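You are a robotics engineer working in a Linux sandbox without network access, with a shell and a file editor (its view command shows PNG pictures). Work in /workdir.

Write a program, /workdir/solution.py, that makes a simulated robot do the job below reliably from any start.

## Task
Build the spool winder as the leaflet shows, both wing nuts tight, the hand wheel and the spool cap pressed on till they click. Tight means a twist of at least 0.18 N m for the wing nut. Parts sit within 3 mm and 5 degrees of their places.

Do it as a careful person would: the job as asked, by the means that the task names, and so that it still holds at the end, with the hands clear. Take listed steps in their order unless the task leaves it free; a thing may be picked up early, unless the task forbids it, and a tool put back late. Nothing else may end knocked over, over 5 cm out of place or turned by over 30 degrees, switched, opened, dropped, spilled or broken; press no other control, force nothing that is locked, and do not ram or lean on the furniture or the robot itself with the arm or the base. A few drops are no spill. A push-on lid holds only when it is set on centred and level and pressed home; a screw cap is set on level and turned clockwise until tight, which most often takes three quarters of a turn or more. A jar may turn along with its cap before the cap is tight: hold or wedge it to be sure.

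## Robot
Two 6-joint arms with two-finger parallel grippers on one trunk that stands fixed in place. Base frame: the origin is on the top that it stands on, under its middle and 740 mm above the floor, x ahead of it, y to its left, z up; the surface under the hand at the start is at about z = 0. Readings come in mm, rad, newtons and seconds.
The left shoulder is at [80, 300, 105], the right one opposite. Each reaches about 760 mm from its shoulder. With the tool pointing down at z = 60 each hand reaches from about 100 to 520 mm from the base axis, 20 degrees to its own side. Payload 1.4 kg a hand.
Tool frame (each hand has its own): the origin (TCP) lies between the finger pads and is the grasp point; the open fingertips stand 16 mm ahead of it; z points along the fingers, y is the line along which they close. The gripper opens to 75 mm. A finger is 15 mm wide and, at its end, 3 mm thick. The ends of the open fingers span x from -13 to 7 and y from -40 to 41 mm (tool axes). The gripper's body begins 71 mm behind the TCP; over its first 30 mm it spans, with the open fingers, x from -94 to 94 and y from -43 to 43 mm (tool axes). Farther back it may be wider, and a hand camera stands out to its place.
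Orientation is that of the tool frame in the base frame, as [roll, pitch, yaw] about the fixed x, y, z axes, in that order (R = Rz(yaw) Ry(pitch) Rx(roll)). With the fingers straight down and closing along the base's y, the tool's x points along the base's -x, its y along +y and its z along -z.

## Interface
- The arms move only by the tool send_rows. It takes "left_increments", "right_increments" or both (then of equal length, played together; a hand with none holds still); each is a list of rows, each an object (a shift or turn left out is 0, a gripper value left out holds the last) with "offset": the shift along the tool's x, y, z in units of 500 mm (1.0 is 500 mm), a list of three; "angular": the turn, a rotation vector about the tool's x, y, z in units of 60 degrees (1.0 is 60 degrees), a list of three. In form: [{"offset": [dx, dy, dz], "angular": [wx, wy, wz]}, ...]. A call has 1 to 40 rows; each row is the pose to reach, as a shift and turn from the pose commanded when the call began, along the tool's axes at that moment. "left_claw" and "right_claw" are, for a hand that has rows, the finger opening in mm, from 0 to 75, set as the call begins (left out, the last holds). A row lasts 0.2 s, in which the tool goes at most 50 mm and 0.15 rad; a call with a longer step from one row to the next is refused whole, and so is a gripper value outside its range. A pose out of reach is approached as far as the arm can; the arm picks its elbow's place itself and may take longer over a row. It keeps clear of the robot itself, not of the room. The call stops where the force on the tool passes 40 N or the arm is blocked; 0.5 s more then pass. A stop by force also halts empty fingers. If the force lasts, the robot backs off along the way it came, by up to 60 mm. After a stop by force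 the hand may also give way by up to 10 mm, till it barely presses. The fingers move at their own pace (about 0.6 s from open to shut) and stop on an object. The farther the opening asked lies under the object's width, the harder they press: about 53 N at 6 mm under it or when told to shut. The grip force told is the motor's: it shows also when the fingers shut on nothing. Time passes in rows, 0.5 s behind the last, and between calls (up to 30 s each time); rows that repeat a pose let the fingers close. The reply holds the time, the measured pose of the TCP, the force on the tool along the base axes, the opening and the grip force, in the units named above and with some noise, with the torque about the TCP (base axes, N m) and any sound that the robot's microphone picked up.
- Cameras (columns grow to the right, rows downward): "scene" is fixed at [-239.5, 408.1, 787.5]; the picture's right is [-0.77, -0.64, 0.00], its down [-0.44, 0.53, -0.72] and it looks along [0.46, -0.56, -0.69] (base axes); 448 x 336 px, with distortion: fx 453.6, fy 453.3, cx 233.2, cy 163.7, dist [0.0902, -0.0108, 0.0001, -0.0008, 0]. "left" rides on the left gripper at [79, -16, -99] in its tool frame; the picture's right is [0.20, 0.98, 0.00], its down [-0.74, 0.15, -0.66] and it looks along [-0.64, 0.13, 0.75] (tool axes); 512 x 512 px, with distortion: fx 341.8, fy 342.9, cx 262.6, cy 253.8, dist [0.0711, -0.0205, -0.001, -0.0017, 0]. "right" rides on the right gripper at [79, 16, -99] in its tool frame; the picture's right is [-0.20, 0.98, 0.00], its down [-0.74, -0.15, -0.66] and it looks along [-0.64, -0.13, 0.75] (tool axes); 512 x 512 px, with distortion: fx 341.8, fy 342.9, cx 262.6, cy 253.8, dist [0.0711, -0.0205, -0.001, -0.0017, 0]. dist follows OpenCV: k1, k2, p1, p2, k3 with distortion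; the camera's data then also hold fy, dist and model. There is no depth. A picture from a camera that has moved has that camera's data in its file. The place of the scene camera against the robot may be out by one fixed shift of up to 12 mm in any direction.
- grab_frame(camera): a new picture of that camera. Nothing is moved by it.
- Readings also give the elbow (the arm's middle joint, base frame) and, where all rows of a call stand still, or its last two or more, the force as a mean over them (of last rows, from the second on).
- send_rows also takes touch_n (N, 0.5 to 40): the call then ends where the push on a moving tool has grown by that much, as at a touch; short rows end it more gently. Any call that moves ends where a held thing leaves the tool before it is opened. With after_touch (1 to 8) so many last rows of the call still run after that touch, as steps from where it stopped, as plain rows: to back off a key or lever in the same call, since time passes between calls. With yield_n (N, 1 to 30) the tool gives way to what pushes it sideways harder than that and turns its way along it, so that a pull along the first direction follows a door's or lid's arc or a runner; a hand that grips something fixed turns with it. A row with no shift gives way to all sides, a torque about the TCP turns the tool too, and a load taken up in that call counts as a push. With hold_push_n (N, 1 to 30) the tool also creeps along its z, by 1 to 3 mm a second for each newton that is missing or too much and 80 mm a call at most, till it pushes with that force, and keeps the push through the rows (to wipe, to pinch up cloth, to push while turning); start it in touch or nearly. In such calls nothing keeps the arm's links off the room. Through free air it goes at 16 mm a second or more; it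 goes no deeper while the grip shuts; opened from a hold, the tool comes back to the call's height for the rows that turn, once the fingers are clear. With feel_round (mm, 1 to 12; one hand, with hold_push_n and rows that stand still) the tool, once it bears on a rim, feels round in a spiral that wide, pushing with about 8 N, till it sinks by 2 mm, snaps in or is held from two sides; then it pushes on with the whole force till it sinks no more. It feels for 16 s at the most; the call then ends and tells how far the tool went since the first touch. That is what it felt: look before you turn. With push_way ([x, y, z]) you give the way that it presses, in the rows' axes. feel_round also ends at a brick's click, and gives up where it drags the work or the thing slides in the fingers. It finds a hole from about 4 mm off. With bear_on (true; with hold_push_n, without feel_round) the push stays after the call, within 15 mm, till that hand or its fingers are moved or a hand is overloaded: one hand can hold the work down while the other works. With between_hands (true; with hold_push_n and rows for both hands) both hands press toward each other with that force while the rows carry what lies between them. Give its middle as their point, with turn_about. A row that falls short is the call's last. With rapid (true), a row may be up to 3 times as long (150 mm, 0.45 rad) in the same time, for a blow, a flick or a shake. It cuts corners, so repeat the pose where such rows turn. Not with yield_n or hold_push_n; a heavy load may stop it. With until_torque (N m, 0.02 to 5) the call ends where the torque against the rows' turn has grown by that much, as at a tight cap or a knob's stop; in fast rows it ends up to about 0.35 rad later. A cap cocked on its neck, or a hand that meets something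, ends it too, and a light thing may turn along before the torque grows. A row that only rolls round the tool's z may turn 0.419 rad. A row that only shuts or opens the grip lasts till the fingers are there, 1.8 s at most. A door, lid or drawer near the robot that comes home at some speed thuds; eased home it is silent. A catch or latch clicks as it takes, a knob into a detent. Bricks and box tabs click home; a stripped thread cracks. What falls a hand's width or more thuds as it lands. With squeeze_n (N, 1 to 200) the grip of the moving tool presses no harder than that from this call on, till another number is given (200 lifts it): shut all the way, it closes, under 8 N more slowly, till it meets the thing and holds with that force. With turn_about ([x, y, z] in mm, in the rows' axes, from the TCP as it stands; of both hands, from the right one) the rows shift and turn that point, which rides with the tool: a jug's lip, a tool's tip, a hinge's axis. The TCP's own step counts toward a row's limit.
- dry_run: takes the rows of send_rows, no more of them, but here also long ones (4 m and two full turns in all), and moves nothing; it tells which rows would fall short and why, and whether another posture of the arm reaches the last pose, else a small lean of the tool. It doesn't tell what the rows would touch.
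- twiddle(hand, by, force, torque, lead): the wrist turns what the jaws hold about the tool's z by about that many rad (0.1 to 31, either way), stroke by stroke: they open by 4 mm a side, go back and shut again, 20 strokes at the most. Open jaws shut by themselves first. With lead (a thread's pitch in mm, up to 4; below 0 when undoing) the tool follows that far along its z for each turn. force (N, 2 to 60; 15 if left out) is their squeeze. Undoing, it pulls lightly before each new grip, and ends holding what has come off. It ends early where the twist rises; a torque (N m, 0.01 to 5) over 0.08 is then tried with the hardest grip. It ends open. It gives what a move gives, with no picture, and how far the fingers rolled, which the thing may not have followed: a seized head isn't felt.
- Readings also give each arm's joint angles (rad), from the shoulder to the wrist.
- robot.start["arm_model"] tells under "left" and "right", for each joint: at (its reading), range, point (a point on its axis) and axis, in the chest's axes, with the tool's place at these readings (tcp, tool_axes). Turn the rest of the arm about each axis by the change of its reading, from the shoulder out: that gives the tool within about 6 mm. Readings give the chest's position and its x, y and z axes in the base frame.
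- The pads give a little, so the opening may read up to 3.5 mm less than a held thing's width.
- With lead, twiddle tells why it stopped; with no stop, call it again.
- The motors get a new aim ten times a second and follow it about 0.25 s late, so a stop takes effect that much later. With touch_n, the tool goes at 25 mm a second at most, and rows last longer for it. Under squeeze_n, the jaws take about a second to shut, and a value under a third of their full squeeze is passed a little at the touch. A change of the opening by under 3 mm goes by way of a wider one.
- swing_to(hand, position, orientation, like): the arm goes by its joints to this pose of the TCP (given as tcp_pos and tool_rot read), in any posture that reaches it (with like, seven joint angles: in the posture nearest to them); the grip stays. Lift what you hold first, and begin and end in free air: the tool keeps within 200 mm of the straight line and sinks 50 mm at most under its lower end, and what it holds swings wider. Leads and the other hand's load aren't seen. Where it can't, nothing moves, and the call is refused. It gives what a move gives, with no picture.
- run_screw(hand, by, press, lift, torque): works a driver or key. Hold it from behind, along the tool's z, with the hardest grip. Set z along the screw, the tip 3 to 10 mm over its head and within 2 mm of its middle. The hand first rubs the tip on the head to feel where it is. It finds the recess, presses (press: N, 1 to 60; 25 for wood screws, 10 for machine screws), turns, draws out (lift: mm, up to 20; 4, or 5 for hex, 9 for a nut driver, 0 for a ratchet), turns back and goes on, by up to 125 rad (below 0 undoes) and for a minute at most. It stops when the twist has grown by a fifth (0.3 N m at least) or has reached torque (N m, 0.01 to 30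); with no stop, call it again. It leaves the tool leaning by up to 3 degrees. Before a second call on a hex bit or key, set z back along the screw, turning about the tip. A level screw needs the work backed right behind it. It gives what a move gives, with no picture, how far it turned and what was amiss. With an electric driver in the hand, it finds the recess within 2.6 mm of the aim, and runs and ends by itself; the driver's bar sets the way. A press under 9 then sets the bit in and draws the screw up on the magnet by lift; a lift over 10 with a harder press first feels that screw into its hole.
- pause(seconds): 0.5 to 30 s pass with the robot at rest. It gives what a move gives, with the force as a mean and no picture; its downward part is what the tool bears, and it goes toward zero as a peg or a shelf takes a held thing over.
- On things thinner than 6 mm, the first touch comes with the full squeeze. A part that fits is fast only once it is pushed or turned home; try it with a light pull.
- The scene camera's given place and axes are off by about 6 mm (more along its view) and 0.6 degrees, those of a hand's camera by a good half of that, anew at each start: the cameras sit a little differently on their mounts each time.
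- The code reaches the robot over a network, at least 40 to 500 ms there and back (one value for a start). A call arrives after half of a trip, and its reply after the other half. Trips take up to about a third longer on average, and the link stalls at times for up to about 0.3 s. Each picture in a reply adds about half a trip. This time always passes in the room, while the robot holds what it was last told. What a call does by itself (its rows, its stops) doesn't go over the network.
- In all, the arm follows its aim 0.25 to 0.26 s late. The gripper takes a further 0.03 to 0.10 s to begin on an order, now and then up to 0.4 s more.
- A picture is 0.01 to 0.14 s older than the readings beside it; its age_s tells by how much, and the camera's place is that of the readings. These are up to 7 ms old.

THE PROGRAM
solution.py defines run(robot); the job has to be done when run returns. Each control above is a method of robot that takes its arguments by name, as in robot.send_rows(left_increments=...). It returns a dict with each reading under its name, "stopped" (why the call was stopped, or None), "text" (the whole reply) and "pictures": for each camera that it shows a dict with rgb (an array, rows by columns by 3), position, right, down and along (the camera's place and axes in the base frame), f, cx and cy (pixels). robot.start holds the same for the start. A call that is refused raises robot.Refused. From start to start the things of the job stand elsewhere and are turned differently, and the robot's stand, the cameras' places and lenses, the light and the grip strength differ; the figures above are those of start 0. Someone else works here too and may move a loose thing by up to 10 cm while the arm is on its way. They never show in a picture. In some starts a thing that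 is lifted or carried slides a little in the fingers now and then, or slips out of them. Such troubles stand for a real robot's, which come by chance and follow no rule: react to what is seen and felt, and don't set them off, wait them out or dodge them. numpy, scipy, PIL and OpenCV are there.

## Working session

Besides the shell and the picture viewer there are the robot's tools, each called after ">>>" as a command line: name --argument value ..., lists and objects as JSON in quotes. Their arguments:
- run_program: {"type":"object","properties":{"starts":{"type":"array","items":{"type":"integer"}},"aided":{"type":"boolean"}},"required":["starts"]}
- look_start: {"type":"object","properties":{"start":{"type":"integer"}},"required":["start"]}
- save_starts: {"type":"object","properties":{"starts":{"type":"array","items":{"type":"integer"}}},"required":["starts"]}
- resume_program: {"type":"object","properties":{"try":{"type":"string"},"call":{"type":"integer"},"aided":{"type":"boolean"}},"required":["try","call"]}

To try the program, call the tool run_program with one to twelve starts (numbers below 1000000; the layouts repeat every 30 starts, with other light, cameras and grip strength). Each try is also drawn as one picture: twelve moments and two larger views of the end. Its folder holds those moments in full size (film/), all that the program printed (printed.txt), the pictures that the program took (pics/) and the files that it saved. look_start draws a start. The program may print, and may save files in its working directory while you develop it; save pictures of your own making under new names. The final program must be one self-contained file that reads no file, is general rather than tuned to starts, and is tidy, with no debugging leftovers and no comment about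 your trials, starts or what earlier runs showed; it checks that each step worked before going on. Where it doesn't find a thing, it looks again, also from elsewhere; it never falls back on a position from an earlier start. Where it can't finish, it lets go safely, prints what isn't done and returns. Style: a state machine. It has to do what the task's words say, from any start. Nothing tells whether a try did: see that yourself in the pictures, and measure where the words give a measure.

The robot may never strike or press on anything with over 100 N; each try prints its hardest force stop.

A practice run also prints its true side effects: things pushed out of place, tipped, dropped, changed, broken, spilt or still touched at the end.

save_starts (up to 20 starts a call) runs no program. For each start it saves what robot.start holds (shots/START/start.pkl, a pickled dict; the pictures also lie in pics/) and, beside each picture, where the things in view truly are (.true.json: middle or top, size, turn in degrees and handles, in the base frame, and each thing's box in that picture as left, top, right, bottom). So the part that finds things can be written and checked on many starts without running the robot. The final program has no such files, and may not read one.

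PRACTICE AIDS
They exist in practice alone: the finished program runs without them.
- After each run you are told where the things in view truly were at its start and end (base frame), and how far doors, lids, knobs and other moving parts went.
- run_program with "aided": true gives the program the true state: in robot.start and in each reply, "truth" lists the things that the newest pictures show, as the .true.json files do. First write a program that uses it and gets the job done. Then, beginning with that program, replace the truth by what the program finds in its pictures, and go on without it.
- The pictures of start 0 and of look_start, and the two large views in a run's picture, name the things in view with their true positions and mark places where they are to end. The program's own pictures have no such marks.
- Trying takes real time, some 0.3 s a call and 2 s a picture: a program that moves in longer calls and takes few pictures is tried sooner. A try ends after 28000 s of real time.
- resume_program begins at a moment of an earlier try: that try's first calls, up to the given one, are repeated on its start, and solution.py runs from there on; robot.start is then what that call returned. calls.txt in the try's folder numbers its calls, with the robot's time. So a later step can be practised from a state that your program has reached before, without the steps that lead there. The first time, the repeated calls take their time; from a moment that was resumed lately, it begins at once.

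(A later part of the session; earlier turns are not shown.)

```bash
cd /workdir && cat src/e_arm.py src/f_room.py
```

```text
# ---------------------------------------------------------------- moving an arm

STIFFNESS = np.array([80, 80, 80, 10, 10, 10]) * 1e3
FRICTION_LAG = np.array([5, 12, 10, 7, 8, 8]) * 1e-3
SHAKE = np.array([14, 24, -22, 22, 22, 22]) * 1e-3
WRIST = np.array([0, 0, 0, 1, 1, 0])
KEEP_OUT = Body(Kind("mast and arm feet", "", (
    disc(52, 0, 56), disc(32, 0, 102), disc(17, 0, 700, x=-19),
    *(Solid(35, 103, 0, 0, 65, *root[:2]) for root in ROOT.values()))), np.eye(4))
# How far the robot keeps the fingers, palm, camera and wrist motor from that, and from the axis of the upper arm.
BERTH = np.array([(0, 56), (-4, 41), (15, 68), (30, 0)])


class Setback(Exception):
    """A step did not go as planned."""


class NoWay(Setback):
    """A motion could not be planned, and nothing has moved."""


def grip(yaw, tilt=0.0, cant=0.0):
    """Tool axes that lean forward by the tilt; the line between the fingers is off level by the cant."""
    return rz(yaw) @ rx(cant) @ ry(-tilt) @ DOWN


def around(hand, radius, bearing, z, tilt=0.0, yaw=0.0):
    """Tool pose about the foot of an arm; angles in degrees, positive towards the other arm."""
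    bearing, yaw = -SIDE[hand] * bearing * DEG, -SIDE[hand] * yaw * DEG
    return pose(grip(bearing + yaw, tilt * DEG), ROOT[hand] + rz(bearing) @ (radius, 0, z))


@lru_cache(maxsize=None)
def hand_points(opening):
    """Points on the skin of the fingers, of their heels, and of the palm and camera, in the tool frame."""
    fingers = [(x, side * (opening / 2 + y), z)
               for z in (16, 8, 0, -8, -16, -22, -28, -36, -47, -62)
               for x in np.linspace(6.5, 0.92 * z - 21, 7 if z < 8 else 3)
               for y in (0, np.interp(z, (-62, -16, 16), (30, 9, 3))) for side in (1, -1)]
    heels = [(x, y * (opening / 2 + 10), -52) for x in (-80, -92) for y in np.linspace(-1, 1, 7)]
    palm = [(x, y, z) for y in np.linspace(-44, 44, 7)
            for x, z in [(x, -71) for x in range(-94, 30, 15)] + [(50, -95), (72, -105), (90, -87), (106, -105),
                                                                  (-94, -101), (-80, -166), (-80, -240)]]
    return np.array(fingers), np.array(heels), np.array(palm, float)


class Arm:
    """One arm. Its joints stick, so it leads them when it moves and shakes them out when it stops."""

    def __init__(self, robot, hand):
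        self.robot, self.hand, self.model = robot, hand, ArmModel(hand)
        self.clicked = False
        self.take(robot.start)
        self.aim, self.adrift = self.q, True

    def take(self, reply):
        self.reply, self.q = self.listen(reply), read_joints(reply, self.hand)

    def listen(self, reply):
        self.clicked |= any(sound in reply["text"] for sound in ("snap", "click"))
        return reply

    @property
    def tool(self):
        return self.model.tool(self.q)

    @property
    def opening(self):
        return self.reply[self.hand + "_gripper_width"]

    @property
    def twist(self):
        """Torque in N m with which the tool is held back from turning clockwise."""
        return self.reply[self.hand + "_torque"][2]

    def margin(self, tool):
        q = self.model.joints(tool)
        return -1.0 if q is None else min((q - JOINT_LOW).min(), (JOINT_HIGH - q).min())

    def joints(self, tool):
        if self.margin(tool) < -0.05:
            raise NoWay("a pose is out of reach")
        return self.model.joints(tool)

    def own_clearance(self, q, opening):
        """About how much nearer to its own body the robot would let the hand come."""
        fingers, heels, palm = hand_points(round(opening))
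        groups = fingers, np.vstack([heels, palm[palm[:, 0] < 40]]), [(88, -20 * SIDE[self.hand], -118)]
        berth, least = np.repeat(BERTH, [*map(len, groups), 1], 0), np.inf
        for angles, slack in ((q, 0), (q + self.model.errors[:6], 10)):
            frames = shift(*ROOT[self.hand]) @ links(self.hand, angles)
            points = np.vstack([apply(frames[-1] @ FLANGE_TO_TOOL, np.vstack(groups)), apply(frames[3], (62, 0, -74))])
            local = apply(inverse(frames[1]), points) + (10, 0, 0)
            gaps = np.c_[KEEP_OUT.distance(points), norm(local - np.clip(local[:, 2:], 0, 264) * UP)] - berth
            least = min(least, gaps.min() + slack, norm(points[:, :2] - ROOT[self.hand][:2] * (1, -1)).min() - 100)
        return least

    def swing(self, q):
        """Goes to joint angles outright, which also settles any doubt about the present aim."""
        target = forward(self.hand, q)
        try:
            self.take(self.robot.swing_to(
                hand=self.hand, position=target[:3, 3].tolist(), like=np.insert(q, 2, 0).tolist(),
                orientation=Rotation.from_matrix(target[:3, :3]).as_euler("xyz").tolist()))
            self.aim, self.adrift = q, False
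        except self.robot.Refused:
            self.play([q, q])

    def rows(self, path):
        steps = inverse(forward(self.hand, self.aim)) @ [forward(self.hand, q) for q in path]
        return {self.hand + "_increments": [
            {"offset": (step[:3, 3] / 500).tolist(), "angular": (rotvec(step) / (60 * DEG)).tolist()}
            for step in steps]}

    def permitted(self, path):
        """The path without the small swerves round its end that would take the hand too near the robot."""
        if min(self.own_clearance(q, self.opening) for q in path) < 25:
            short = re.findall(r"short: row ([\d, ]+)", self.listen(self.robot.dry_run(**self.rows(path)))["text"])
            for row in map(int, re.findall(r"\d+", " ".join(short))):
                if row == len(path) or np.abs(path[row - 1] - path[-1]).max() > 0.06:
                    raise NoWay("the hand would meet the robot's own body")
                path[row - 1] = path[-1]
            if short: trace('  permitted', short, len(path))  # DEV
        return path

    def play(self, waypoints, **options):
        """Runs through joint angles, one row each unless a step is too long for that."""
        path = [self.aim]
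        for q in np.clip(waypoints, JOINT_LOW + 0.01, JOINT_HIGH - 0.01):
            speeds = np.array([jacobian(self.hand, at) @ (q - path[-1]) for at in np.linspace(path[-1], q, 3)])
            count = int(max(norm(speeds[:, :3]).max() / 44, norm(speeds[:, 3:]).max() / 0.135)) + 1
            path.extend(np.linspace(path[-1], q, count + 1)[1:])
        for piece in np.array_split(path[1:], (len(path) + 38) // 40):
            self.take(self.robot.send_rows(**self.rows(self.permitted(piece)), **options))
            if self.reply["stopped"] or "out of reach" in self.reply["text"]:
                self.aim, self.adrift = self.q, True
                raise Setback(self.reply["stopped"] or "the arm fell short")
            self.aim = piece[-1]
            self.adrift |= self.own_clearance(self.aim, self.opening) < 6

    def set_fingers(self, opening):
        self.play([self.aim] * 2, **{self.hand + "_claw": float(np.clip(opening, 0, FULLY_OPEN))})

    def lift(self, height, step):
        """Raises the tool straight up, by the height or by as much of it as it can."""
        for z in np.linspace(height, 0, 5, endpoint=False):
            if self.margin(shift(z=z) @ self.tool) > 0.04:
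                with suppress(NoWay):
                    return self.play(self.line(shift(z=z) @ self.tool, step))

    def follow(self, tools, lead=1.0):
        """Joint angles through tool poses after the first, each led by the lag that friction will take back."""
        path = np.array([self.joints(tool) for tool in tools])
        return list(path[1:] + lead * FRICTION_LAG * np.clip(np.diff(path, axis=0) * (len(path) - 1) / 0.006, -1, 1))

    def line(self, target, step=20.0, start=None, lead=1.0):
        start = self.tool if start is None else start
        way, turn = target[:3, 3] - start[:3, 3], rotvec(target[:3, :3] @ start[:3, :3].T)
        count = int(max(norm(way) / step, norm(turn) / 0.12)) + 1
        return self.follow([pose(rot(turn * t) @ start[:3, :3], start[:3, 3] + way * t)
                            for t in np.linspace(0, 1, count + 1)], lead)

    def shake(self, q, which=1, rows=10):
        """A dying shake, after which the joints rest at their aim and not beside it."""
        return [q + which * SHAKE * size * (-1) ** i for i, size in enumerate(np.linspace(1, 0.2, rows))] + [q]

    def go(self, target, step=20.0):
        self.play(self.line(target, step) + self.shake(self.joints(target), 0.85, 8))

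    def bearing_down(self, q, force):
        """The aim with which the arm, held up at these joint angles, presses straight down."""
        return q - force * jacobian(self.hand, q + self.model.errors[:6])[2] / STIFFNESS

    def look(self):
        picture = self.listen(self.robot.grab_frame(camera=self.hand))["pictures"][self.hand]
        return View(picture, self.hand, self.q, self.opening).locate(self.model)


# ---------------------------------------------------------------- keeping clear of things

TRAVEL_LEVEL = 100.0
ANY_TURN = tuple(np.arange(-180, 180, 15) * DEG)
ROBOT_PARTS = [Body(Kind("mast", "", (disc(55, 0, 38), disc(39, 0, 110), disc(28, 0, 700, x=-10))), np.eye(4)),
               *(Body(Kind("arm foot", "", (disc(38, 0, 75), Solid(42, 108, 0, 0, 5))), shift(*root))
                 for root in ROOT.values())]


def read_map(cells, points):
    return sample(cells, (points[:, 1::-1] - BENCH_AREA[0, ::-1]) / CELL, cv2.INTER_NEAREST)


class Room:
    """What is known to stand on the bench: modelled bodies, and a height map of everything else."""

    def __init__(self, views, bodies):
        self.bodies, grid = bodies, ground_grid(BENCH_AREA)
        evidence = mosaic(views, "bench", 0.0, BENCH_AREA)
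        apart = np.min([solid.outside(apply(inverse(body.frame), grid))
                        for body in bodies + ROBOT_PARTS for solid in body.kind.solids], 0)
        bare = cv2.medianBlur(np.uint8((evidence > 0.05) | (apart < 14)), 7)
        self.open_bench = cv2.erode(bare, np.ones((15, 15), np.uint8)) > 0
        self.foreign = cv2.dilate(np.uint8((cv2.blur(evidence, (3, 3)) < -0.1) & (apart > 14)), np.ones((7, 7)))
        covered = cv2.medianBlur(np.uint8((evidence < -0.6) & (apart > 22)), 7) > 0
        heights = np.zeros(covered.shape, np.float32)
        heights[covered] = self.carve(grid[covered], views)
        # Where the bench is hidden from a line across it up to its far edge, a leaflet leans over it.
        behind = np.cumprod(bare[::-1] == 0, 0)[::-1] * np.maximum.accumulate(covered, 0)
        foot = behind.argmax(0)
        across = np.min([np.abs(foot - np.roll(foot, by)) for by in (-4, 4)], 0) < 3
        heights = np.where(behind, across * np.minimum(2 * CELL * np.cumsum(behind * covered, 0), 270), heights)
        # The sides of these things are uncertain, so the map has a wide, a middling and a narrow layer.
        self.heights = np.dstack([cv2.morphologyEx(np.float32(heights), change, np.ones((1, size), np.uint8))
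                                  for change, size in ((cv2.MORPH_DILATE, 9), (cv2.MORPH_DILATE, 3), (cv2.MORPH_ERODE, 5))])

    @staticmethod
    def carve(cells, views):
        """How high each cell may be built up, since no picture shows the bench through it."""
        heights = np.full(len(cells), 8.0)
        for level in range(8, 72, 8):
            solid = np.flatnonzero(heights == level)
            for view in views:
                pixels = view.project(cells[solid] + level * UP)
                seen = np.flatnonzero(view.sees(pixels))
                solid = np.delete(solid, seen[likeness("bench", tints(view, pixels[seen])) > 0.9])
            heights[solid] += 8
        return heights

    def clearance(self, points, ignore=()):
        """Least distance of points from anything but the bare bench."""
        height = read_map(self.heights, points)
        least = np.where(height > 0, np.maximum(0.5 * (points[:, 2:] - height), (3, 1.2, 0)), 50).min()
        for body in self.bodies + ROBOT_PARTS:
            if body not in ignore and norm(points[:, :2] - body.place[:2]).min() < body.kind.radius + 75:
                least = min(least, body.distance(points).min())
        return least

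    def hand_clearance(self, tools, opening, part):
        """Room left round a hand that deals with a part; the palm is given a wider berth than the fingers."""
        fingers, heels, palm = (np.vstack([apply(tool, points) for tool in tools])
                                for points in hand_points(round(opening)))
        fingers[:, 2] = np.maximum(fingers[:, 2], part.floor + 3)
        return min(self.clearance(np.vstack([fingers, heels - 2 * UP]), [part]), self.clearance(palm, [part]) / 2,
                   heels[:, 2].min() - 1, palm[:, 2].min() - 3)

    def others(self, *bodies):
        return [body for body in self.bodies if body not in bodies]

    def carried_by(self, body):
        """The axles that stand in a holder."""
        return [other for other in self.others(body) if body.kind is HOLDER and body.distance(other.place) < -2]

    def put(self, body, frame):
        """Notes a body at a new place, turned as little as its symmetry allows, with all that it carries."""
        if body.kind.period and not body.lean and frame[2, 2] > 0.9:
            turn = yaw_of(frame) - yaw_of(body.frame)
            frame = frame @ pose(rz(wrap(turn, body.kind.period) - turn))
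        for rider in self.carried_by(body):
            rider.frame = frame @ inverse(body.frame) @ rider.frame
        body.frame, self.bodies = frame, self.others(body) + [body]

    def account_for(self, body):
        """Takes a body that has been recognised late out of the maps."""
        under = body.distance(ground_grid(BENCH_AREA)) < 20
        self.heights[under] = self.foreign[under] = 0

    def whereabouts(self, lost):
        """How likely a find is to be the lost body; one that has moved must be where nothing else was seen."""
        def likely(find):
            beneath = find.middle * (1, 1, 0) + UP
            if find.floor and all(body.distance(beneath) > 0 for body in self.others(lost)):
                return -1.0
            taken = read_map(self.foreign, beneath[None])[0] and not find.floor
            return close_to(lost.place)(find) + (lost in self.bodies) * (-0.3 if taken else 0.08)
        return likely

    def free_spots(self, part, lean):
        """For each place on the bare bench, the frames in which a part could be put down there at a lean."""
        grid = ground_grid(BENCH_AREA) + UP
        free = self.open_bench & (np.min([body.distance(grid) for body in self.others(part) + ROBOT_PARTS], 0) > 20)
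        for x, y in product(range(150, 460, 50), range(-550, 310, 50)):
            frames = [upright(x, y, 0, turn) @ lying(part.kind, lean) for turn in ANY_TURN]
            cells = [((apply(frame, part.kind.skin)[:, :2] - BENCH_AREA[0]) / CELL).astype(int) for frame in frames]
            frames = [frame for frame, under in zip(frames, cells) if free[tuple(under.T)].all()]
            if frames:
                yield frames

    def lofts(self, arm, tool, opening, load):
        """Poses above the given one from which the arm can travel, the most straight above it first."""
        points = np.vstack([*hand_points(round(opening)), load])
        out, own = (tool[:3, 3] - ROOT[arm.hand]) * (1, 1, 0), arm.own_clearance(arm.joints(tool), opening)
        ways = sorted(product((0, 15, 30, 60, 100, 150), (0, 5, 10, 15, 22, 30, 40, -20, -40), (0, 40, 80)),
                      key=lambda way: way[0] + 0.7 * abs(way[1]) + way[2])
        for pull, lean, ahead in ways:
            axes = rot(lean * DEG * np.cross(unit(out), UP)) @ tool[:3, :3]
            raised = pose(axes, tool[:3, 3] + pull * np.sign(300 - norm(out)) * unit(out) + (ahead, 0, 0))
            raised[2, 3] = max(TRAVEL_LEVEL - (points @ axes[2]).min(), tool[2, 3])
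            if arm.margin(raised) > 0.08 and self.clearance(apply(raised, points)) > 6:
                with suppress(NoWay):
                    passed = [arm.own_clearance(q, opening) for q in arm.line(raised, 25, tool, lead=0)]
                    if passed[-1] > 12 and min(passed) > min(own - 2, 10):
                        yield raised
        raise NoWay("there is no room to raise the hand")

    def route(self, arm, target, opening, load=np.zeros((0, 3))):
        """Joint angles that lead up, across and down to the target; `load` are points of a held part."""
        points = np.vstack([*hand_points(round(opening)), load])
        start, end = (next(self.lofts(arm, tool, opening, load)) for tool in (arm.tool, target))
        for radii, ahead in product(((0, 900), (220, 400), (250, 330), (190, 190)), (-np.inf, 200)):
            corners = [arm.joints(start)]
            for tool in (start, end):
                out = (tool[:3, 3] - ROOT[arm.hand]) * (1, 1, 0)
                aside = shift(*(np.clip(norm(out), *radii) - norm(out)) * unit(out)) @ tool
                aside[0, 3] = max(aside[0, 3], ahead)
                if norm(aside[:3, 3] - tool[:3, 3]) > 1 and arm.margin(aside) > 0.05:
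                    corners.append(arm.joints(aside))
            corners.append(arm.joints(end))
            passed = [q for a, b in zip(corners, corners[1:])
                      for q in np.linspace(a, b, int(8 * np.abs(b - a).max()) + 1)]
            if (self.clearance(np.vstack([apply(arm.model.tool(q), points) for q in passed])) > 3
                    and min(arm.own_clearance(q, opening) for q in passed) > 10):
                return arm.line(start, 30) + corners[1:] + arm.line(target, 35, end)
        raise NoWay("there is no clear way across the bench")
```

```bash
cd /workdir && cat src/g_plan.py
```

```text
# ---------------------------------------------------------------- the leaflet, and how to hold each part

TILTS = tuple(np.array([10, 0, 18, 26, -10, 33, -17, 40, -24, 46, -30, -36]) * DEG)
STEEP = 20 * DEG        # beyond this tilt the camera cannot tell well enough how a part sits in the fingers
DETOUR = 6.0            # cost of putting a part down on the way to its seat


@dataclass(frozen=True)
class Hold:
    """Where the fingers take a part: its width there, and the height down to which they reach.

    `cant` tells by how many degrees the hand may lean sideways to get the part out of a corner.
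    """
    width: float
    low: float
    cant: float = 0.0
    turns: tuple = ANY_TURN

    def tool(self, turn, tilt, cant=0.0):
        """The tool in the frame of the part; a leaning finger grips near its lower corner."""
        x, low = 3 * np.clip(tilt / (20 * DEG), -1, 1), max(self.low, 1.5 + abs(cant) * self.wide / 2)
        return pose(grip(turn, tilt, cant), (low + (5.5 - abs(x)) * np.sin(abs(tilt))) * UP) @ shift(-x, 0, -16)

    def above(self, kind, tool):
        """The shift from the grasp to where the hand first looks; a hand that leans back or aside comes in aslant."""
        way = UP - tool[2, 1] * tool[:3, 1] if tool[2, 0] < 0.2 else tool[:3, 2]
        return max(42, kind.height - self.low + 10) * way / way[2]

    @property
    def wide(self):
        return min(self.width + 14, FULLY_OPEN)

    @property
    def loose(self):
        return self.width + 9


@dataclass(frozen=True)
class LyingHold(Hold):
    """Takes a part that lies as in the frame `rest` across its axis, at the level `low` along that axis."""
    rest: np.ndarray = None

    def tool(self, turn, tilt, cant=0.0):
        tip = pose(grip(turn, tilt, cant), apply(self.rest, self.low * UP)) @ shift(z=4)
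        tip[2, 3] = max(tip[2, 3], 0.5 + 5.5 * np.sin(abs(tilt)) + abs(cant) * self.width / 2)
        return inverse(self.rest) @ tip @ shift(z=-16)


def squared(grasp):
    """A grasp turned so that the pads lie along the axis of the part."""
    across = grasp[:3, 1]
    return pose(rot(np.arcsin(across[2]) * unit(np.cross(UP, across))) @ grasp[:3, :3], grasp[:3, 3])


HOLDS = {AXLE: Hold(8, 15), CRANK: Hold(14, 12.5, 9), SMALL_IDLER: Hold(31, 2, 7), LARGE_IDLER: Hold(43, 2, 6),
         SPINDLE: Hold(14, 19, 7), PILLAR: Hold(16, 3, 14), BRIDGE: Hold(26, 1.8, 6, (0, np.pi)),
         NUT: Hold(14, 2, 7, (0, np.pi)), COLLAR: Hold(36, 1.8, 4), WHEEL: Hold(56, 7, 8),
         SPOOL: Hold(58, 16, 8), CAP: Hold(26, 3, 13), POST: Hold(16, 22, 9), ROLLER: Hold(22, 1.8, 14)}


@dataclass(frozen=True)
class Step:
    """One part and its seat on the base. Its underside first meets something at the level `mouth`."""
    kind: Kind
    x: float
    y: float
    z: float
    mouth: float
    turns: tuple = ANY_TURN
    clicks: bool = False

    @property
    def nudge(self):
        """The turn that may free the part where it hangs."""
        return 0.8 * np.pi / self.kind.teeth if self.kind.teeth else (0.6 if self.kind is BRIDGE else 10) * DEG

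    def frame(self, turn, level=None):
        return upright(self.x, self.y, self.z if level is None else level, turn)

    def way(self, turn):
        """Frames on the base through which the part gets to its seat."""
        if self.kind is NUT:
            return [self.frame(turn, self.mouth + HOVER)] + [self.frame(turn + BACK_TURN - by, self.mouth - 2)
                                                             for by in np.linspace(0, FIRST_STROKE, 10)]
        return [self.frame(turn, level) for level in np.linspace(self.mouth + HOVER, self.z, 3)]


AXLE_TOP, STUD_TOP, BRIDGE_TOP, SHAFT_TOP = 38.0, 44.8, 37.9, 72.8
HOVER = 15.0
FIRST_STROKE = 135 * DEG
BACK_TURN = 25 * DEG    # of the first stroke, kept in hand to get a nut off its stud again
PAST_WINGS = 42.0       # opening with which the fingers pass the wings of a nut
HOLD_DOWN = 13.0        # force on a nut that keeps the base from turning with it
WING_TIPS = Hold(30, 2)
LEAFLET = (*(Step(AXLE, x, ROW, 4, PLATE) for x in AXLE_X),
           *(Step(kind, x, ROW, PLATE, AXLE_TOP) for kind, x in zip((CRANK, SMALL_IDLER, LARGE_IDLER, SPINDLE), AXLE_X)),
           *(Step(PILLAR, x, ROW, PLATE, STUD_TOP) for x in STUD_X),
           Step(BRIDGE, 0, ROW, 30, SHAFT_TOP, turns=(0,)),
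           *(Step(NUT, x, ROW, BRIDGE_TOP, STUD_TOP) for x in STUD_X),
           Step(COLLAR, AXLE_X[3], ROW, BRIDGE_TOP, SHAFT_TOP),
           Step(WHEEL, AXLE_X[0], ROW, 40, 50, turns=(), clicks=True),
           Step(SPOOL, AXLE_X[3], ROW, 45.7, SHAFT_TOP),
           Step(CAP, AXLE_X[3], ROW, SHAFT_TOP, 80.7, clicks=True),
           Step(POST, 0, POST_Y, 4.2, PLATE),
           Step(ROLLER, 0, POST_Y, 51.2, 68.2))


@dataclass
class Move:
    """A way to take a part somewhere: `grasp` is the tool in the part's frame, `way` the frames it passes."""
    cost: float = np.inf
    arm: Arm = None
    part: Body = None
    hold: Hold = None
    grasp: np.ndarray = None
    way: list = None


def cheapest(moves):
    return min(moves, key=lambda move: move.cost, default=Move())


def lowered_to(frame):
    return [shift(z=height) @ frame for height in (30, 15, 0)]


class Planner:
    """Chooses arm, grasp and turn for a part; `failed` are tool poses that did not work before."""

    def __init__(self, room, arms, part, failed=()):
        self.room, self.arms, self.part, self.failed = room, arms, part, failed
        self.hold, self.known = HOLDS[part.kind], {}
        if part.lean:
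            fall = FALLS[part.kind]
            self.hold = LyingHold(fall.width, fall.level, 12, (0, np.pi), lying(part.kind, part.lean))

    def awkwardness(self, arm, way, grasp, opening, force=0):
        tools = [frame @ grasp for frame in way]
        key = arm.hand, opening, len(way), (tools[-1].round(3) + 0.0).tobytes()
            self.known[key] = self.posture_cost(arm, tools, opening, force)

    def posture_cost(self, arm, tools, opening, force):
        """Cost of the postures along a way; infinite if one is out of reach or touches something."""
        if any(arm.margin(tool) < 0.08 for tool in tools[::-1]):
            return np.inf
        joints = [arm.joints(tool) for tool in tools]
        own = min(arm.own_clearance(arm.bearing_down(q, push), opening) for q, push in product(joints, {0, force}))
        clearance = self.room.hand_clearance(tools, opening, self.part) if own > -10 else 0
        if clearance < 0.5:
            return np.inf
        return ((joints[0][5] + joints[-1][5]) ** 2 / 8 + 4 * ramp(min(map(arm.margin, tools)), 0.35, 0.08)
                + 5 * ramp(clearance, 6, 0) / clearance + 100 * ramp(own, 18, -10) ** 3
                + 30 * sum(ramp(np.linalg.norm((tools[0] - bad)[:3, :3]), 0.6, 0) for bad in self.failed
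                           if norm((tools[0] - bad)[:3, 3]) < 20))

    def carrying(self, arm, grasp, ways):
        """The best of some ways for a part that is held with this grasp."""
        return cheapest(Move(self.awkwardness(arm, way, grasp, self.hold.loose), arm, self.part, self.hold, grasp, way)
                        for way in ways)

    def direct(self, start, ways, to_seat=True):
        """The best move that takes the part from a frame along one of the ways."""
        best, cants = Move(), (0,) if to_seat else np.array([0, 1, -1]) * self.hold.cant * DEG
        for cant, tilt, arm, turn in product(cants, TILTS, self.arms, self.hold.turns):
            grasp, cost = self.hold.tool(turn, tilt, cant), ((tilt - TILTS[0]) / (22 * DEG)) ** 2 + 4 * (cant != 0)
            if to_seat:
                cost = 2.5 * cost + 12 * (abs(grasp[2, 0]) > np.sin(STEEP))
            if cost < best.cost:
                above = self.hold.above(self.part.kind, start @ grasp)
                way = [shift(*share * above) @ start for share in (1, 0.6, 0.3, 0)]
                cost += 0.5 * self.awkwardness(arm, way, grasp, self.hold.wide)
            if cost < best.cost:
                move = self.carrying(arm, squared(grasp), ways)
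                best = cheapest([best, replace(move, cost=move.cost + cost, grasp=grasp)])
        return best

    def spots(self, lean, goal):
        """For each free place, the ways down to it; places between the part and its goal come first."""
        spots = sorted(self.room.free_spots(self.part, lean),
                       key=lambda frames: norm(norm(frames[0][:3, 3] - np.array([goal, self.part.place]))))
        return [[lowered_to(frame) for frame in frames] for frames in spots]

    def by_way_of_bench(self, ways):
        """The first of two moves, for a part that cannot go any of the ways in one."""
        options = []
        for spot in self.spots(self.part.lean, ways[0][-1][:3, 3]):
            for ends in [spot] if self.hold.turns == ANY_TURN else [[way] for way in spot[::3]]:
                first = self.direct(self.part.frame, ends, to_seat=False)
                second = self.direct(first.way[-1], ways) if first.arm else first
                if second.arm:
                    options.append(replace(first, cost=first.cost + DETOUR + second.cost))
            if len(options) >= 6:
                break
        return cheapest(options)

    def detour(self, ways):
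        """A move to another place on the bench that helps the part on: one that rights it, or else shifts it."""
        if self.part.lean:
            ways = sum(self.spots(FALLS[self.part.kind].rests[self.part.lean], ways[0][-1][:3, 3])[:10], [])
            move = self.direct(self.part.frame, ways, to_seat=False)
            if move.arm:
                return move
        return self.by_way_of_bench(ways)

    def viewing(self):
        """The best posture from which to look at the part."""
        above = [[shift(z=50) @ self.part.frame]]
        return cheapest(self.carrying(arm, self.hold.tool(turn, TILTS[0]), above)
                        for arm, turn in product(self.arms, ANY_TURN))

    def winding(self, seat):
        """The best half turn, or else quarter turn, in which to wind a nut down to its seat, again and again."""
        best = Move()
        for quarters, tilt, arm, turn in product((2, 1), sorted(TILTS, key=abs), self.arms, ANY_TURN):
            cost = (tilt / (10 * DEG)) ** 2 + (arm is not self.arms[0]) + 10 * (quarters == 1)
            if cost < best.cost:
                grasp = self.hold.tool(0, tilt)
                way = [seat @ pose(rz(turn - i * np.pi / 14)) for i in range(7 * quarters + 1)]
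                cost += self.awkwardness(arm, way, grasp, PAST_WINGS, HOLD_DOWN)
                best = cheapest([best, Move(cost, arm, self.part, self.hold, grasp, way)])
        return best
```

```bash
cd /workdir && sed -n 1,330p src/h_job.py
```

```text
# ---------------------------------------------------------------- the job

# Radius, bearing, height, tilt and yaw of the poses from which each arm looks over the bench.
SURVEY = [(390, -45, 175, 15, 0), (390, -15, 175, 15, 0), (390, 15, 175, 15, 0), (390, 45, 175, 15, 0),
          (230, 30, 240, 22, 0), (290, -60, 155, 0, 0), (290, -20, 155, 0, -10), (280, 0, 160, -12, -85),
          (290, 20, 155, 0, 10), (280, 35, 160, -12, 85), (290, 60, 155, 0, 20), (165, 70, 155, 0, 0),
          (180, 35, 145, 0, -105), (165, 25, 155, 0, 0), (165, -25, 155, 0, 0), (180, -35, 145, 0, 105),
          (165, -70, 155, 0, 0)]
PARKED = (200, -70, 150)
GAP = 4.0               # height over the mouth at which a part is lined up
SEATED = 1.3            # a part is felt to be home when it is less than this above its seat
SEEN_SEATED = 2.2       # the same for what a picture shows
PROUD = 12.0            # up to this height above its seat a part can be let go and taken anew
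PITCH = 1.0
THREAD = 6.05           # how far a wing nut runs down its stud
TIGHT = 0.33            # N m beyond the twist of a nut that runs freely
MISSES = 4              # tries at the seat after which a part is put down and taken anew
PATIENCE = 260          # effort allowed for one step: 1 for each state and 10 for each setback


class Builder:
    """The state machine. Each state is a method that returns the next one."""

    def __init__(self, robot):
        self.arms, self.troubles = [Arm(robot, hand) for hand in SIDE], (Setback, robot.Refused)
        self.todo = list(LEAFLET)
        self.room = self.base = self.part = self.hold = self.grasp = None
        self.arm, self.holding = self.arms[-1], False
        self.origin = self.spot = None      # where the held part was taken, and where on the bench it is to go
        self.lost = None                    # a thing that has to be looked for
        self.pending = None                 # how to go on with a part that is to stay on its seat
        self.turn = self.level = self.stroke_end = self.stroke_length = 0.0
        self.unseen = 0                     # how often the part was sought on its seat since it was last held
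        self.felt_on_seat = False
        self.effort = self.misses = 0
        self.failed, self.doubted, self.free_twists = [], [], []

    def advance(self, state):
        self.effort += 1
        if self.effort > PATIENCE:
            return self.give_up()
        try:
            return state()
        except self.troubles as trouble:
            print(f"{state.__name__}: {trouble}")
            trace('SETBACK', state.__name__, trouble); self.setbacks = getattr(self, 'setbacks', 0) + 1  # DEV
            self.effort += 10
            return self.recover

    # ------------------------------------------------------------ helpers

    @property
    def step(self):
        return self.todo[0]

    def ways_to_seat(self):
        return [[self.base.frame @ frame for frame in self.step.way(turn)] for turn in self.step.turns]

    def over_seat(self, level, turn=None):
        """The tool pose that holds the part over its seat, with its underside at a level."""
        return self.base.frame @ self.step.frame(self.turn if turn is None else turn, level) @ self.grasp

    def on_base(self):
        """The frame of the held part on the base."""
        return inverse(self.base.frame) @ self.arm.tool @ inverse(self.grasp)

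    def height(self):
        return self.on_base()[2, 3]

    def has_part(self):
        return -5.5 < self.arm.opening - self.hold.width < 2

    def take_hold(self):
        self.arm.set_fingers(0)
        if not self.has_part():
            raise Setback(f"the fingers missed the {self.part.kind.name}")
        self.holding, self.unseen, self.felt_on_seat = True, 0, self.pending is not None

    def check_grip(self):
        self.part.frame = self.arm.tool @ inverse(self.grasp)
        if not self.has_part():
            raise Setback(f"the {self.part.kind.name} slipped out of the fingers")

    def let_go(self):
        arm = self.arm
        arm.set_fingers(max(self.hold.loose, arm.opening + 4))
        self.holding = False
        arm.lift(35, 8)

    def load(self):
        """Points of what the hand holds, in the tool frame."""
        return apply(inverse(self.grasp), self.part.kind.skin) if self.holding else np.zeros((0, 3))

    def rise(self):
        arm = self.arm
        for tool in islice(self.room.lofts(arm, arm.tool, arm.opening, self.load()), 0, None, 4):
            with suppress(NoWay):
                arm.play(arm.line(tool, 25))
                break
        if arm.adrift:
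            arm.swing(arm.q)

    def travel(self, target, opening=None):
        """Goes up, across and down; a target that cannot be got to is noted for the planner."""
        arm = self.arm
        if opening or arm.adrift:
            self.rise()
        if opening:
            arm.set_fingers(opening)
        try:
            arm.play(self.room.route(arm, target, arm.opening, self.load()) + arm.shake(arm.joints(target), rows=5))
        except NoWay:
            self.failed.append(target)
            raise

    def park(self):
        self.travel(around(self.arm.hand, *PARKED))

    def change_to(self, arm):
        if arm is not self.arm:
            self.park()
            self.arm = arm

    def see_on_bench(self, view, body):
        """Notes where exactly a picture from close by shows a loose thing."""
        others = self.room.others(body)
        if any(body in self.room.carried_by(other) for other in others):
            frame, share = body.frame, fit(view, body, (0.5, 0.5, 0.3, 0.02, 0.02, 0), others)[1] + 0.06
        else:
            turnable = body.lean > 0 or body.kind.period > 2
            start = settle(body, [view], 60 * DEG)[0] if turnable and body.kind.radius < 50 else body.frame
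            frame, share = fit(view, Body(body.kind, start), (3, 3, 0, 0, 0, 0.05 * turnable), others,
                               search=shifts_within(5, 0.5))
        trace('seen', body.kind.name, frame[:3, 3] - body.place, 'turn %.1f' % (norm(rotvec(frame @ inverse(body.frame))) / DEG), round(share, 2)); keep(view, 'approach', Body(body.kind, frame))  # DEV
        if share < 0.48:
            self.lost = body
            self.doubted.append(replace(body))
            raise Setback(f"the {body.kind.name} is not where it was")
        self.room.put(body, frame)

    def see_base(self, view, *in_front):
        """Follows the base, which slides easily, in a picture taken over the seat."""
        seat = apply(self.base.frame, (self.step.x, self.step.y, 0))
        old = self.base.frame  # DEV
        frame, share = track(view, self.base, seat, [*in_front, *self.room.others(self.base)])
        trace('   base', apply(frame, (self.step.x, self.step.y, 0)) - seat, 'yaw %.2f' % (wrap(yaw_of(frame) - yaw_of(old)) / DEG), 'z %.2f' % frame[2, 3], round(share, 2))  # DEV
        if share < 0.45:
            keep(view, 'baselost', self.base)  # DEV
            self.lost = self.base
            raise Setback("the base is not where it was")
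        self.base.frame = frame

    def see_on_seat(self, view, level, reach):
        """The level at which a picture shows the part on the axis of its seat, and the share of its edges."""
        part = Body(self.step.kind, self.base.frame @ self.step.frame(self.turn, level))
        frame, share = fit(view, part, (0.1, 0.1, 2, 0, 0, 0.05 * (part.kind.period > 0)), [self.base],
                           search=np.arange(-2, reach + 0.1, 0.25)[:, None] * UP)
        trace('   on seat', apply(inverse(self.base.frame @ self.step.frame(0)), frame[:3, 3]), round(share, 2)); keep(view, 'seat', Body(part.kind, frame), self.base)  # DEV
        return (inverse(self.base.frame) @ frame)[2, 3], share

    def find_on_seat(self, level, reach):
        """The same for a part that has been let go, in a new picture."""
        view = self.arm.look()
        self.part.frame = self.base.frame @ self.step.frame(self.turn, level)
        self.see_base(view, self.part)
        level, share = self.see_on_seat(view, level, reach)
        self.unseen += 1
        if share < 0.33:
            raise Setback(f"the {self.part.kind.name} is not on its seat")
        return level, share

    def see_in_hand(self, view, level=None):
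        """Measures the grasp anew; a part that rests on something is known to be at that level."""
        part, resting = self.part, level is not None
        part.frame = view.tool @ inverse(self.grasp)
        old, axes = part.frame, rz(yaw_of(view.tool @ pose(rz(np.pi / 2))) - np.pi / 2)  # DEV
        if resting:
            part.frame = shift(z=level - (inverse(self.base.frame) @ part.frame)[2, 3]) @ part.frame
        frame, share = fit_held(view, part, resting, 0.3 - 0.08 * resting * min(self.misses, 3))
        trace('   in hand', (frame[:3, 3] - old[:3, 3]) @ axes, rotvec(frame @ inverse(old)) @ axes / DEG, round(share, 2)); keep(view, 'hand', Body(part.kind, frame))  # DEV
        if share > 0.35:
            part.frame, self.grasp = frame, inverse(frame) @ view.tool

    def on_stud(self, level):
        """Whether the held nut, which rests at about this level, is seen to be centred on its stud."""
        view = self.arm.look()
        self.check_grip()
        self.see_base(view, self.part)
        self.see_in_hand(view, level)
        trace('thread', self.on_base()[:3, 3] - self.step.frame(0)[:3, 3])  # DEV
        return norm(self.on_base()[:2, 3] - (self.step.x, self.step.y)) < 1.3 + 0.1 * self.misses

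    def landing(self):
        """By how much the part would miss the mouth if only the shoulder sank, the gap, and its rates by joint."""
        arm, step = self.arm, self.step
        bottom = (arm.tool @ inverse(self.grasp))[:3, 3]
        rates = jacobian(arm.hand, arm.q + arm.model.errors[:6])
        rates = rates[:3] + np.cross(rates[3:].T, bottom - arm.tool[:3, 3]).T
        miss = bottom - apply(self.base.frame, (step.x, step.y, step.mouth - 0.5))
        return miss - rates[:, 1] * miss[2] / rates[2, 1], miss[2] - 0.5, rates

    def sink(self):
        """Jiggles the part down, a few mm at a time, till it is home or stays put."""
        arm, before = self.arm, np.inf
        while self.step.z + SEATED < self.height() < before - 1.5:
            before = self.height()
            path = arm.line(self.over_seat(max(before - 6, self.step.z - 3)), 2, lead=0.5)
            arm.play([q + 0.4 * SHAKE * (-1) ** i for i, q in enumerate(path)] + path[-1:])
            trace('   sunk', self.on_base()[:3, 3] - self.step.frame(0)[:3, 3], arm.reply[arm.hand + '_force'])  # DEV

    def stroke(self, start, end, lift=0.0):
        """Joint angles that take the hand round the stud."""
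        turns = np.linspace(start, end, int(abs(end - start) / 0.125) + 2)
        return self.arm.follow([self.over_seat(self.level + lift, turn) for turn in turns])

    def screw_to(self, turn, force):
        """Turns the held nut while bearing down on it, and reckons how far down that takes it."""
        self.arm.play([self.arm.bearing_down(q, force) for q in self.stroke(self.turn, turn)])
        self.level, self.turn = max(self.level - PITCH * (self.turn - turn) / (2 * np.pi), self.step.z), turn

    def shift_grasp(self, strokes):
        """Moves the grasp back round the nut; after an odd quarter turn it is on the tips of the wings."""
        angle = strokes * self.stroke_length
        self.grasp, self.stroke_end = pose(rz(angle)) @ self.grasp, self.stroke_end - angle
        self.hold = HOLDS[NUT] if abs(self.grasp[1, 1]) > 0.5 else WING_TIPS

    def ease_off(self, force):
        self.arm.play([self.arm.bearing_down(self.arm.q, share * force) for share in (0.7, 0.4, 0.15)]
                      + self.arm.shake(self.arm.q, 0.5, 3))

    # ------------------------------------------------------------ finding and choosing

    def survey(self):
        """Looks over the whole bench, calibrates the arms and takes stock."""
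        views = []
        for arm in self.arms:
            for spot in SURVEY:
                arm.swing(backward(arm.hand, around(arm.hand, *spot)))
                views.append(arm.look())
            arm.swing(backward(arm.hand, around(arm.hand, *PARKED)))
        models, miss = calibrate(views)
        trace('calibrated', round(miss, 2)); keep_survey(views, models)  # DEV
        if miss > 1.0:
            raise Setback("the pictures of the bench do not agree")
        for arm in self.arms:
            arm.model = models[arm.hand]
        bodies = take_stock(views, [BASE, HOLDER], ROBOT_PARTS, close_to((300, -150, 0)))
        if len(bodies) < 2:
            raise Setback("the base or the axles are not in sight")
        self.base, holder = sorted(bodies, key=lambda body: body.kind is HOLDER)
        bodies += take_stock(views, [step.kind for step in LEAFLET if step.kind is not AXLE],
                             ROBOT_PARTS + bodies, close_to(self.base.place))
        self.room = Room(views, bodies + axles_in(holder, views))
        return self.choose

    def search(self):
        """Looks for a thing round the place where it was, and then all over the bench."""
        lost, room, views = self.lost, self.room, [self.arm.look()]
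        near, on_plate = area_round(lost, 130), [(PLATE, area_round(self.base, 0))] * (lost.kind in FALLS)
        lookouts = [(arm, backward(arm.hand, around(arm.hand, *spot))) for arm, spot in product(self.arms, SURVEY)
                    if not self.holding or (arm is self.arm and spot[0] > 200)]
        known = room.others(lost, *room.carried_by(lost)) + ROBOT_PARTS + self.doubted[-3:-1]
        nearest = best_lookouts([arm.model.camera(q) for arm, q in lookouts], ground_grid(near)[::8, ::8])
        for chosen, area in ((nearest, near), (sorted(set(range(len(lookouts))) - set(nearest)), BENCH_AREA)):
            for arm, q in (lookouts[i] for i in chosen):
                with suppress(NoWay):
                    self.change_to(arm)
                    self.travel(arm.model.tool(q), None if self.holding else FULLY_OPEN)
                    views.append(arm.look())
                    keep(views[-1], 'search')  # DEV
            for found in take_stock(views, [lost.kind], known, room.whereabouts(lost), [(0.0, area), *on_plate],
                                    leans_of(lost.kind)):
                trace('found', lost.kind.name, found.place, 'lean', found.lean, 'moved', found.place - lost.place)  # DEV
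                room.put(lost, found.frame)
                room.account_for(lost)
                self.lost = None
                return self.recover
        self.doubted = []
        raise Setback(f"the {lost.kind.name} is nowhere to be seen")

    def choose(self):
        """Picks the part, arm and grasp for the next step."""
        if not self.todo:
            return self.finish
        step = self.step
        if not step.turns:
            return self.read_square
        planners = [Planner(self.room, self.arms, body, self.failed)
                    for body in self.room.bodies if body.kind is step.kind]
        if not planners:
            self.lost = Body(step.kind, self.base.frame)
            return self.search
        ways, self.spot = self.ways_to_seat(), None
        move = cheapest(planner.direct(planner.part.frame, ways) for planner in planners
                        if not planner.part.lean or step.kind in (AXLE, POST))
        detour = cheapest(planner.detour(ways) for planner in planners if move.cost > DETOUR + 1)
        if detour.cost < move.cost:
            move, self.spot = detour, detour.way[-1]
        if not move.arm:
            self.lost = planners[0].part
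            raise Setback(f"there is no way to take the {step.kind.name} to its seat")
        self.change_to(move.arm)
        self.part, self.hold, self.grasp = move.part, move.hold, move.grasp
        self.turn = yaw_of(inverse(self.base.frame) @ move.way[0])
        trace('==', step.kind.name, move.arm.hand, self.part.place, 'lean', self.part.lean, 'cost', round(move.cost, 1), 'tilt', *(round(np.degrees(np.arcsin(-(f @ self.grasp)[2, 0]))) for f in (self.part.frame, move.way[0])), 'turn', round(self.turn / DEG), '' if self.spot is None else f'FERRY {self.spot[:2, 3]}')  # DEV
        return self.approach

    def read_square(self):
        """Looks how the square end of the crank is turned, since the hand wheel has to match it."""
        step = self.step
        move = Planner(self.room, self.arms, Body(CAP, self.base.frame @ step.frame(0))).viewing()
        if not move.arm:
            raise Setback("there is no way to look at the crank")
        self.change_to(move.arm)
        self.travel(move.way[0] @ move.grasp, FULLY_OPEN)
        view = self.arm.look()
        self.see_base(view)
        turn = square_turn(view, self.base.frame @ step.frame(0, step.mouth))
        trace('square', round(turn / DEG, 1)); keep(view, 'square', Body(CRANK, self.base.frame @ step.frame(turn, PLATE)))  # DEV
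        self.todo[0] = replace(step, turns=tuple(turn + np.arange(4) * np.pi / 2))
        return self.choose

    # ------------------------------------------------------------ fetching

    def approach(self):
        """Goes over the part and looks where exactly it is."""
        part, room, before = self.part, self.room, self.part.frame
        above = shift(*self.hold.above(part.kind, before @ self.grasp)) @ before @ self.grasp
```

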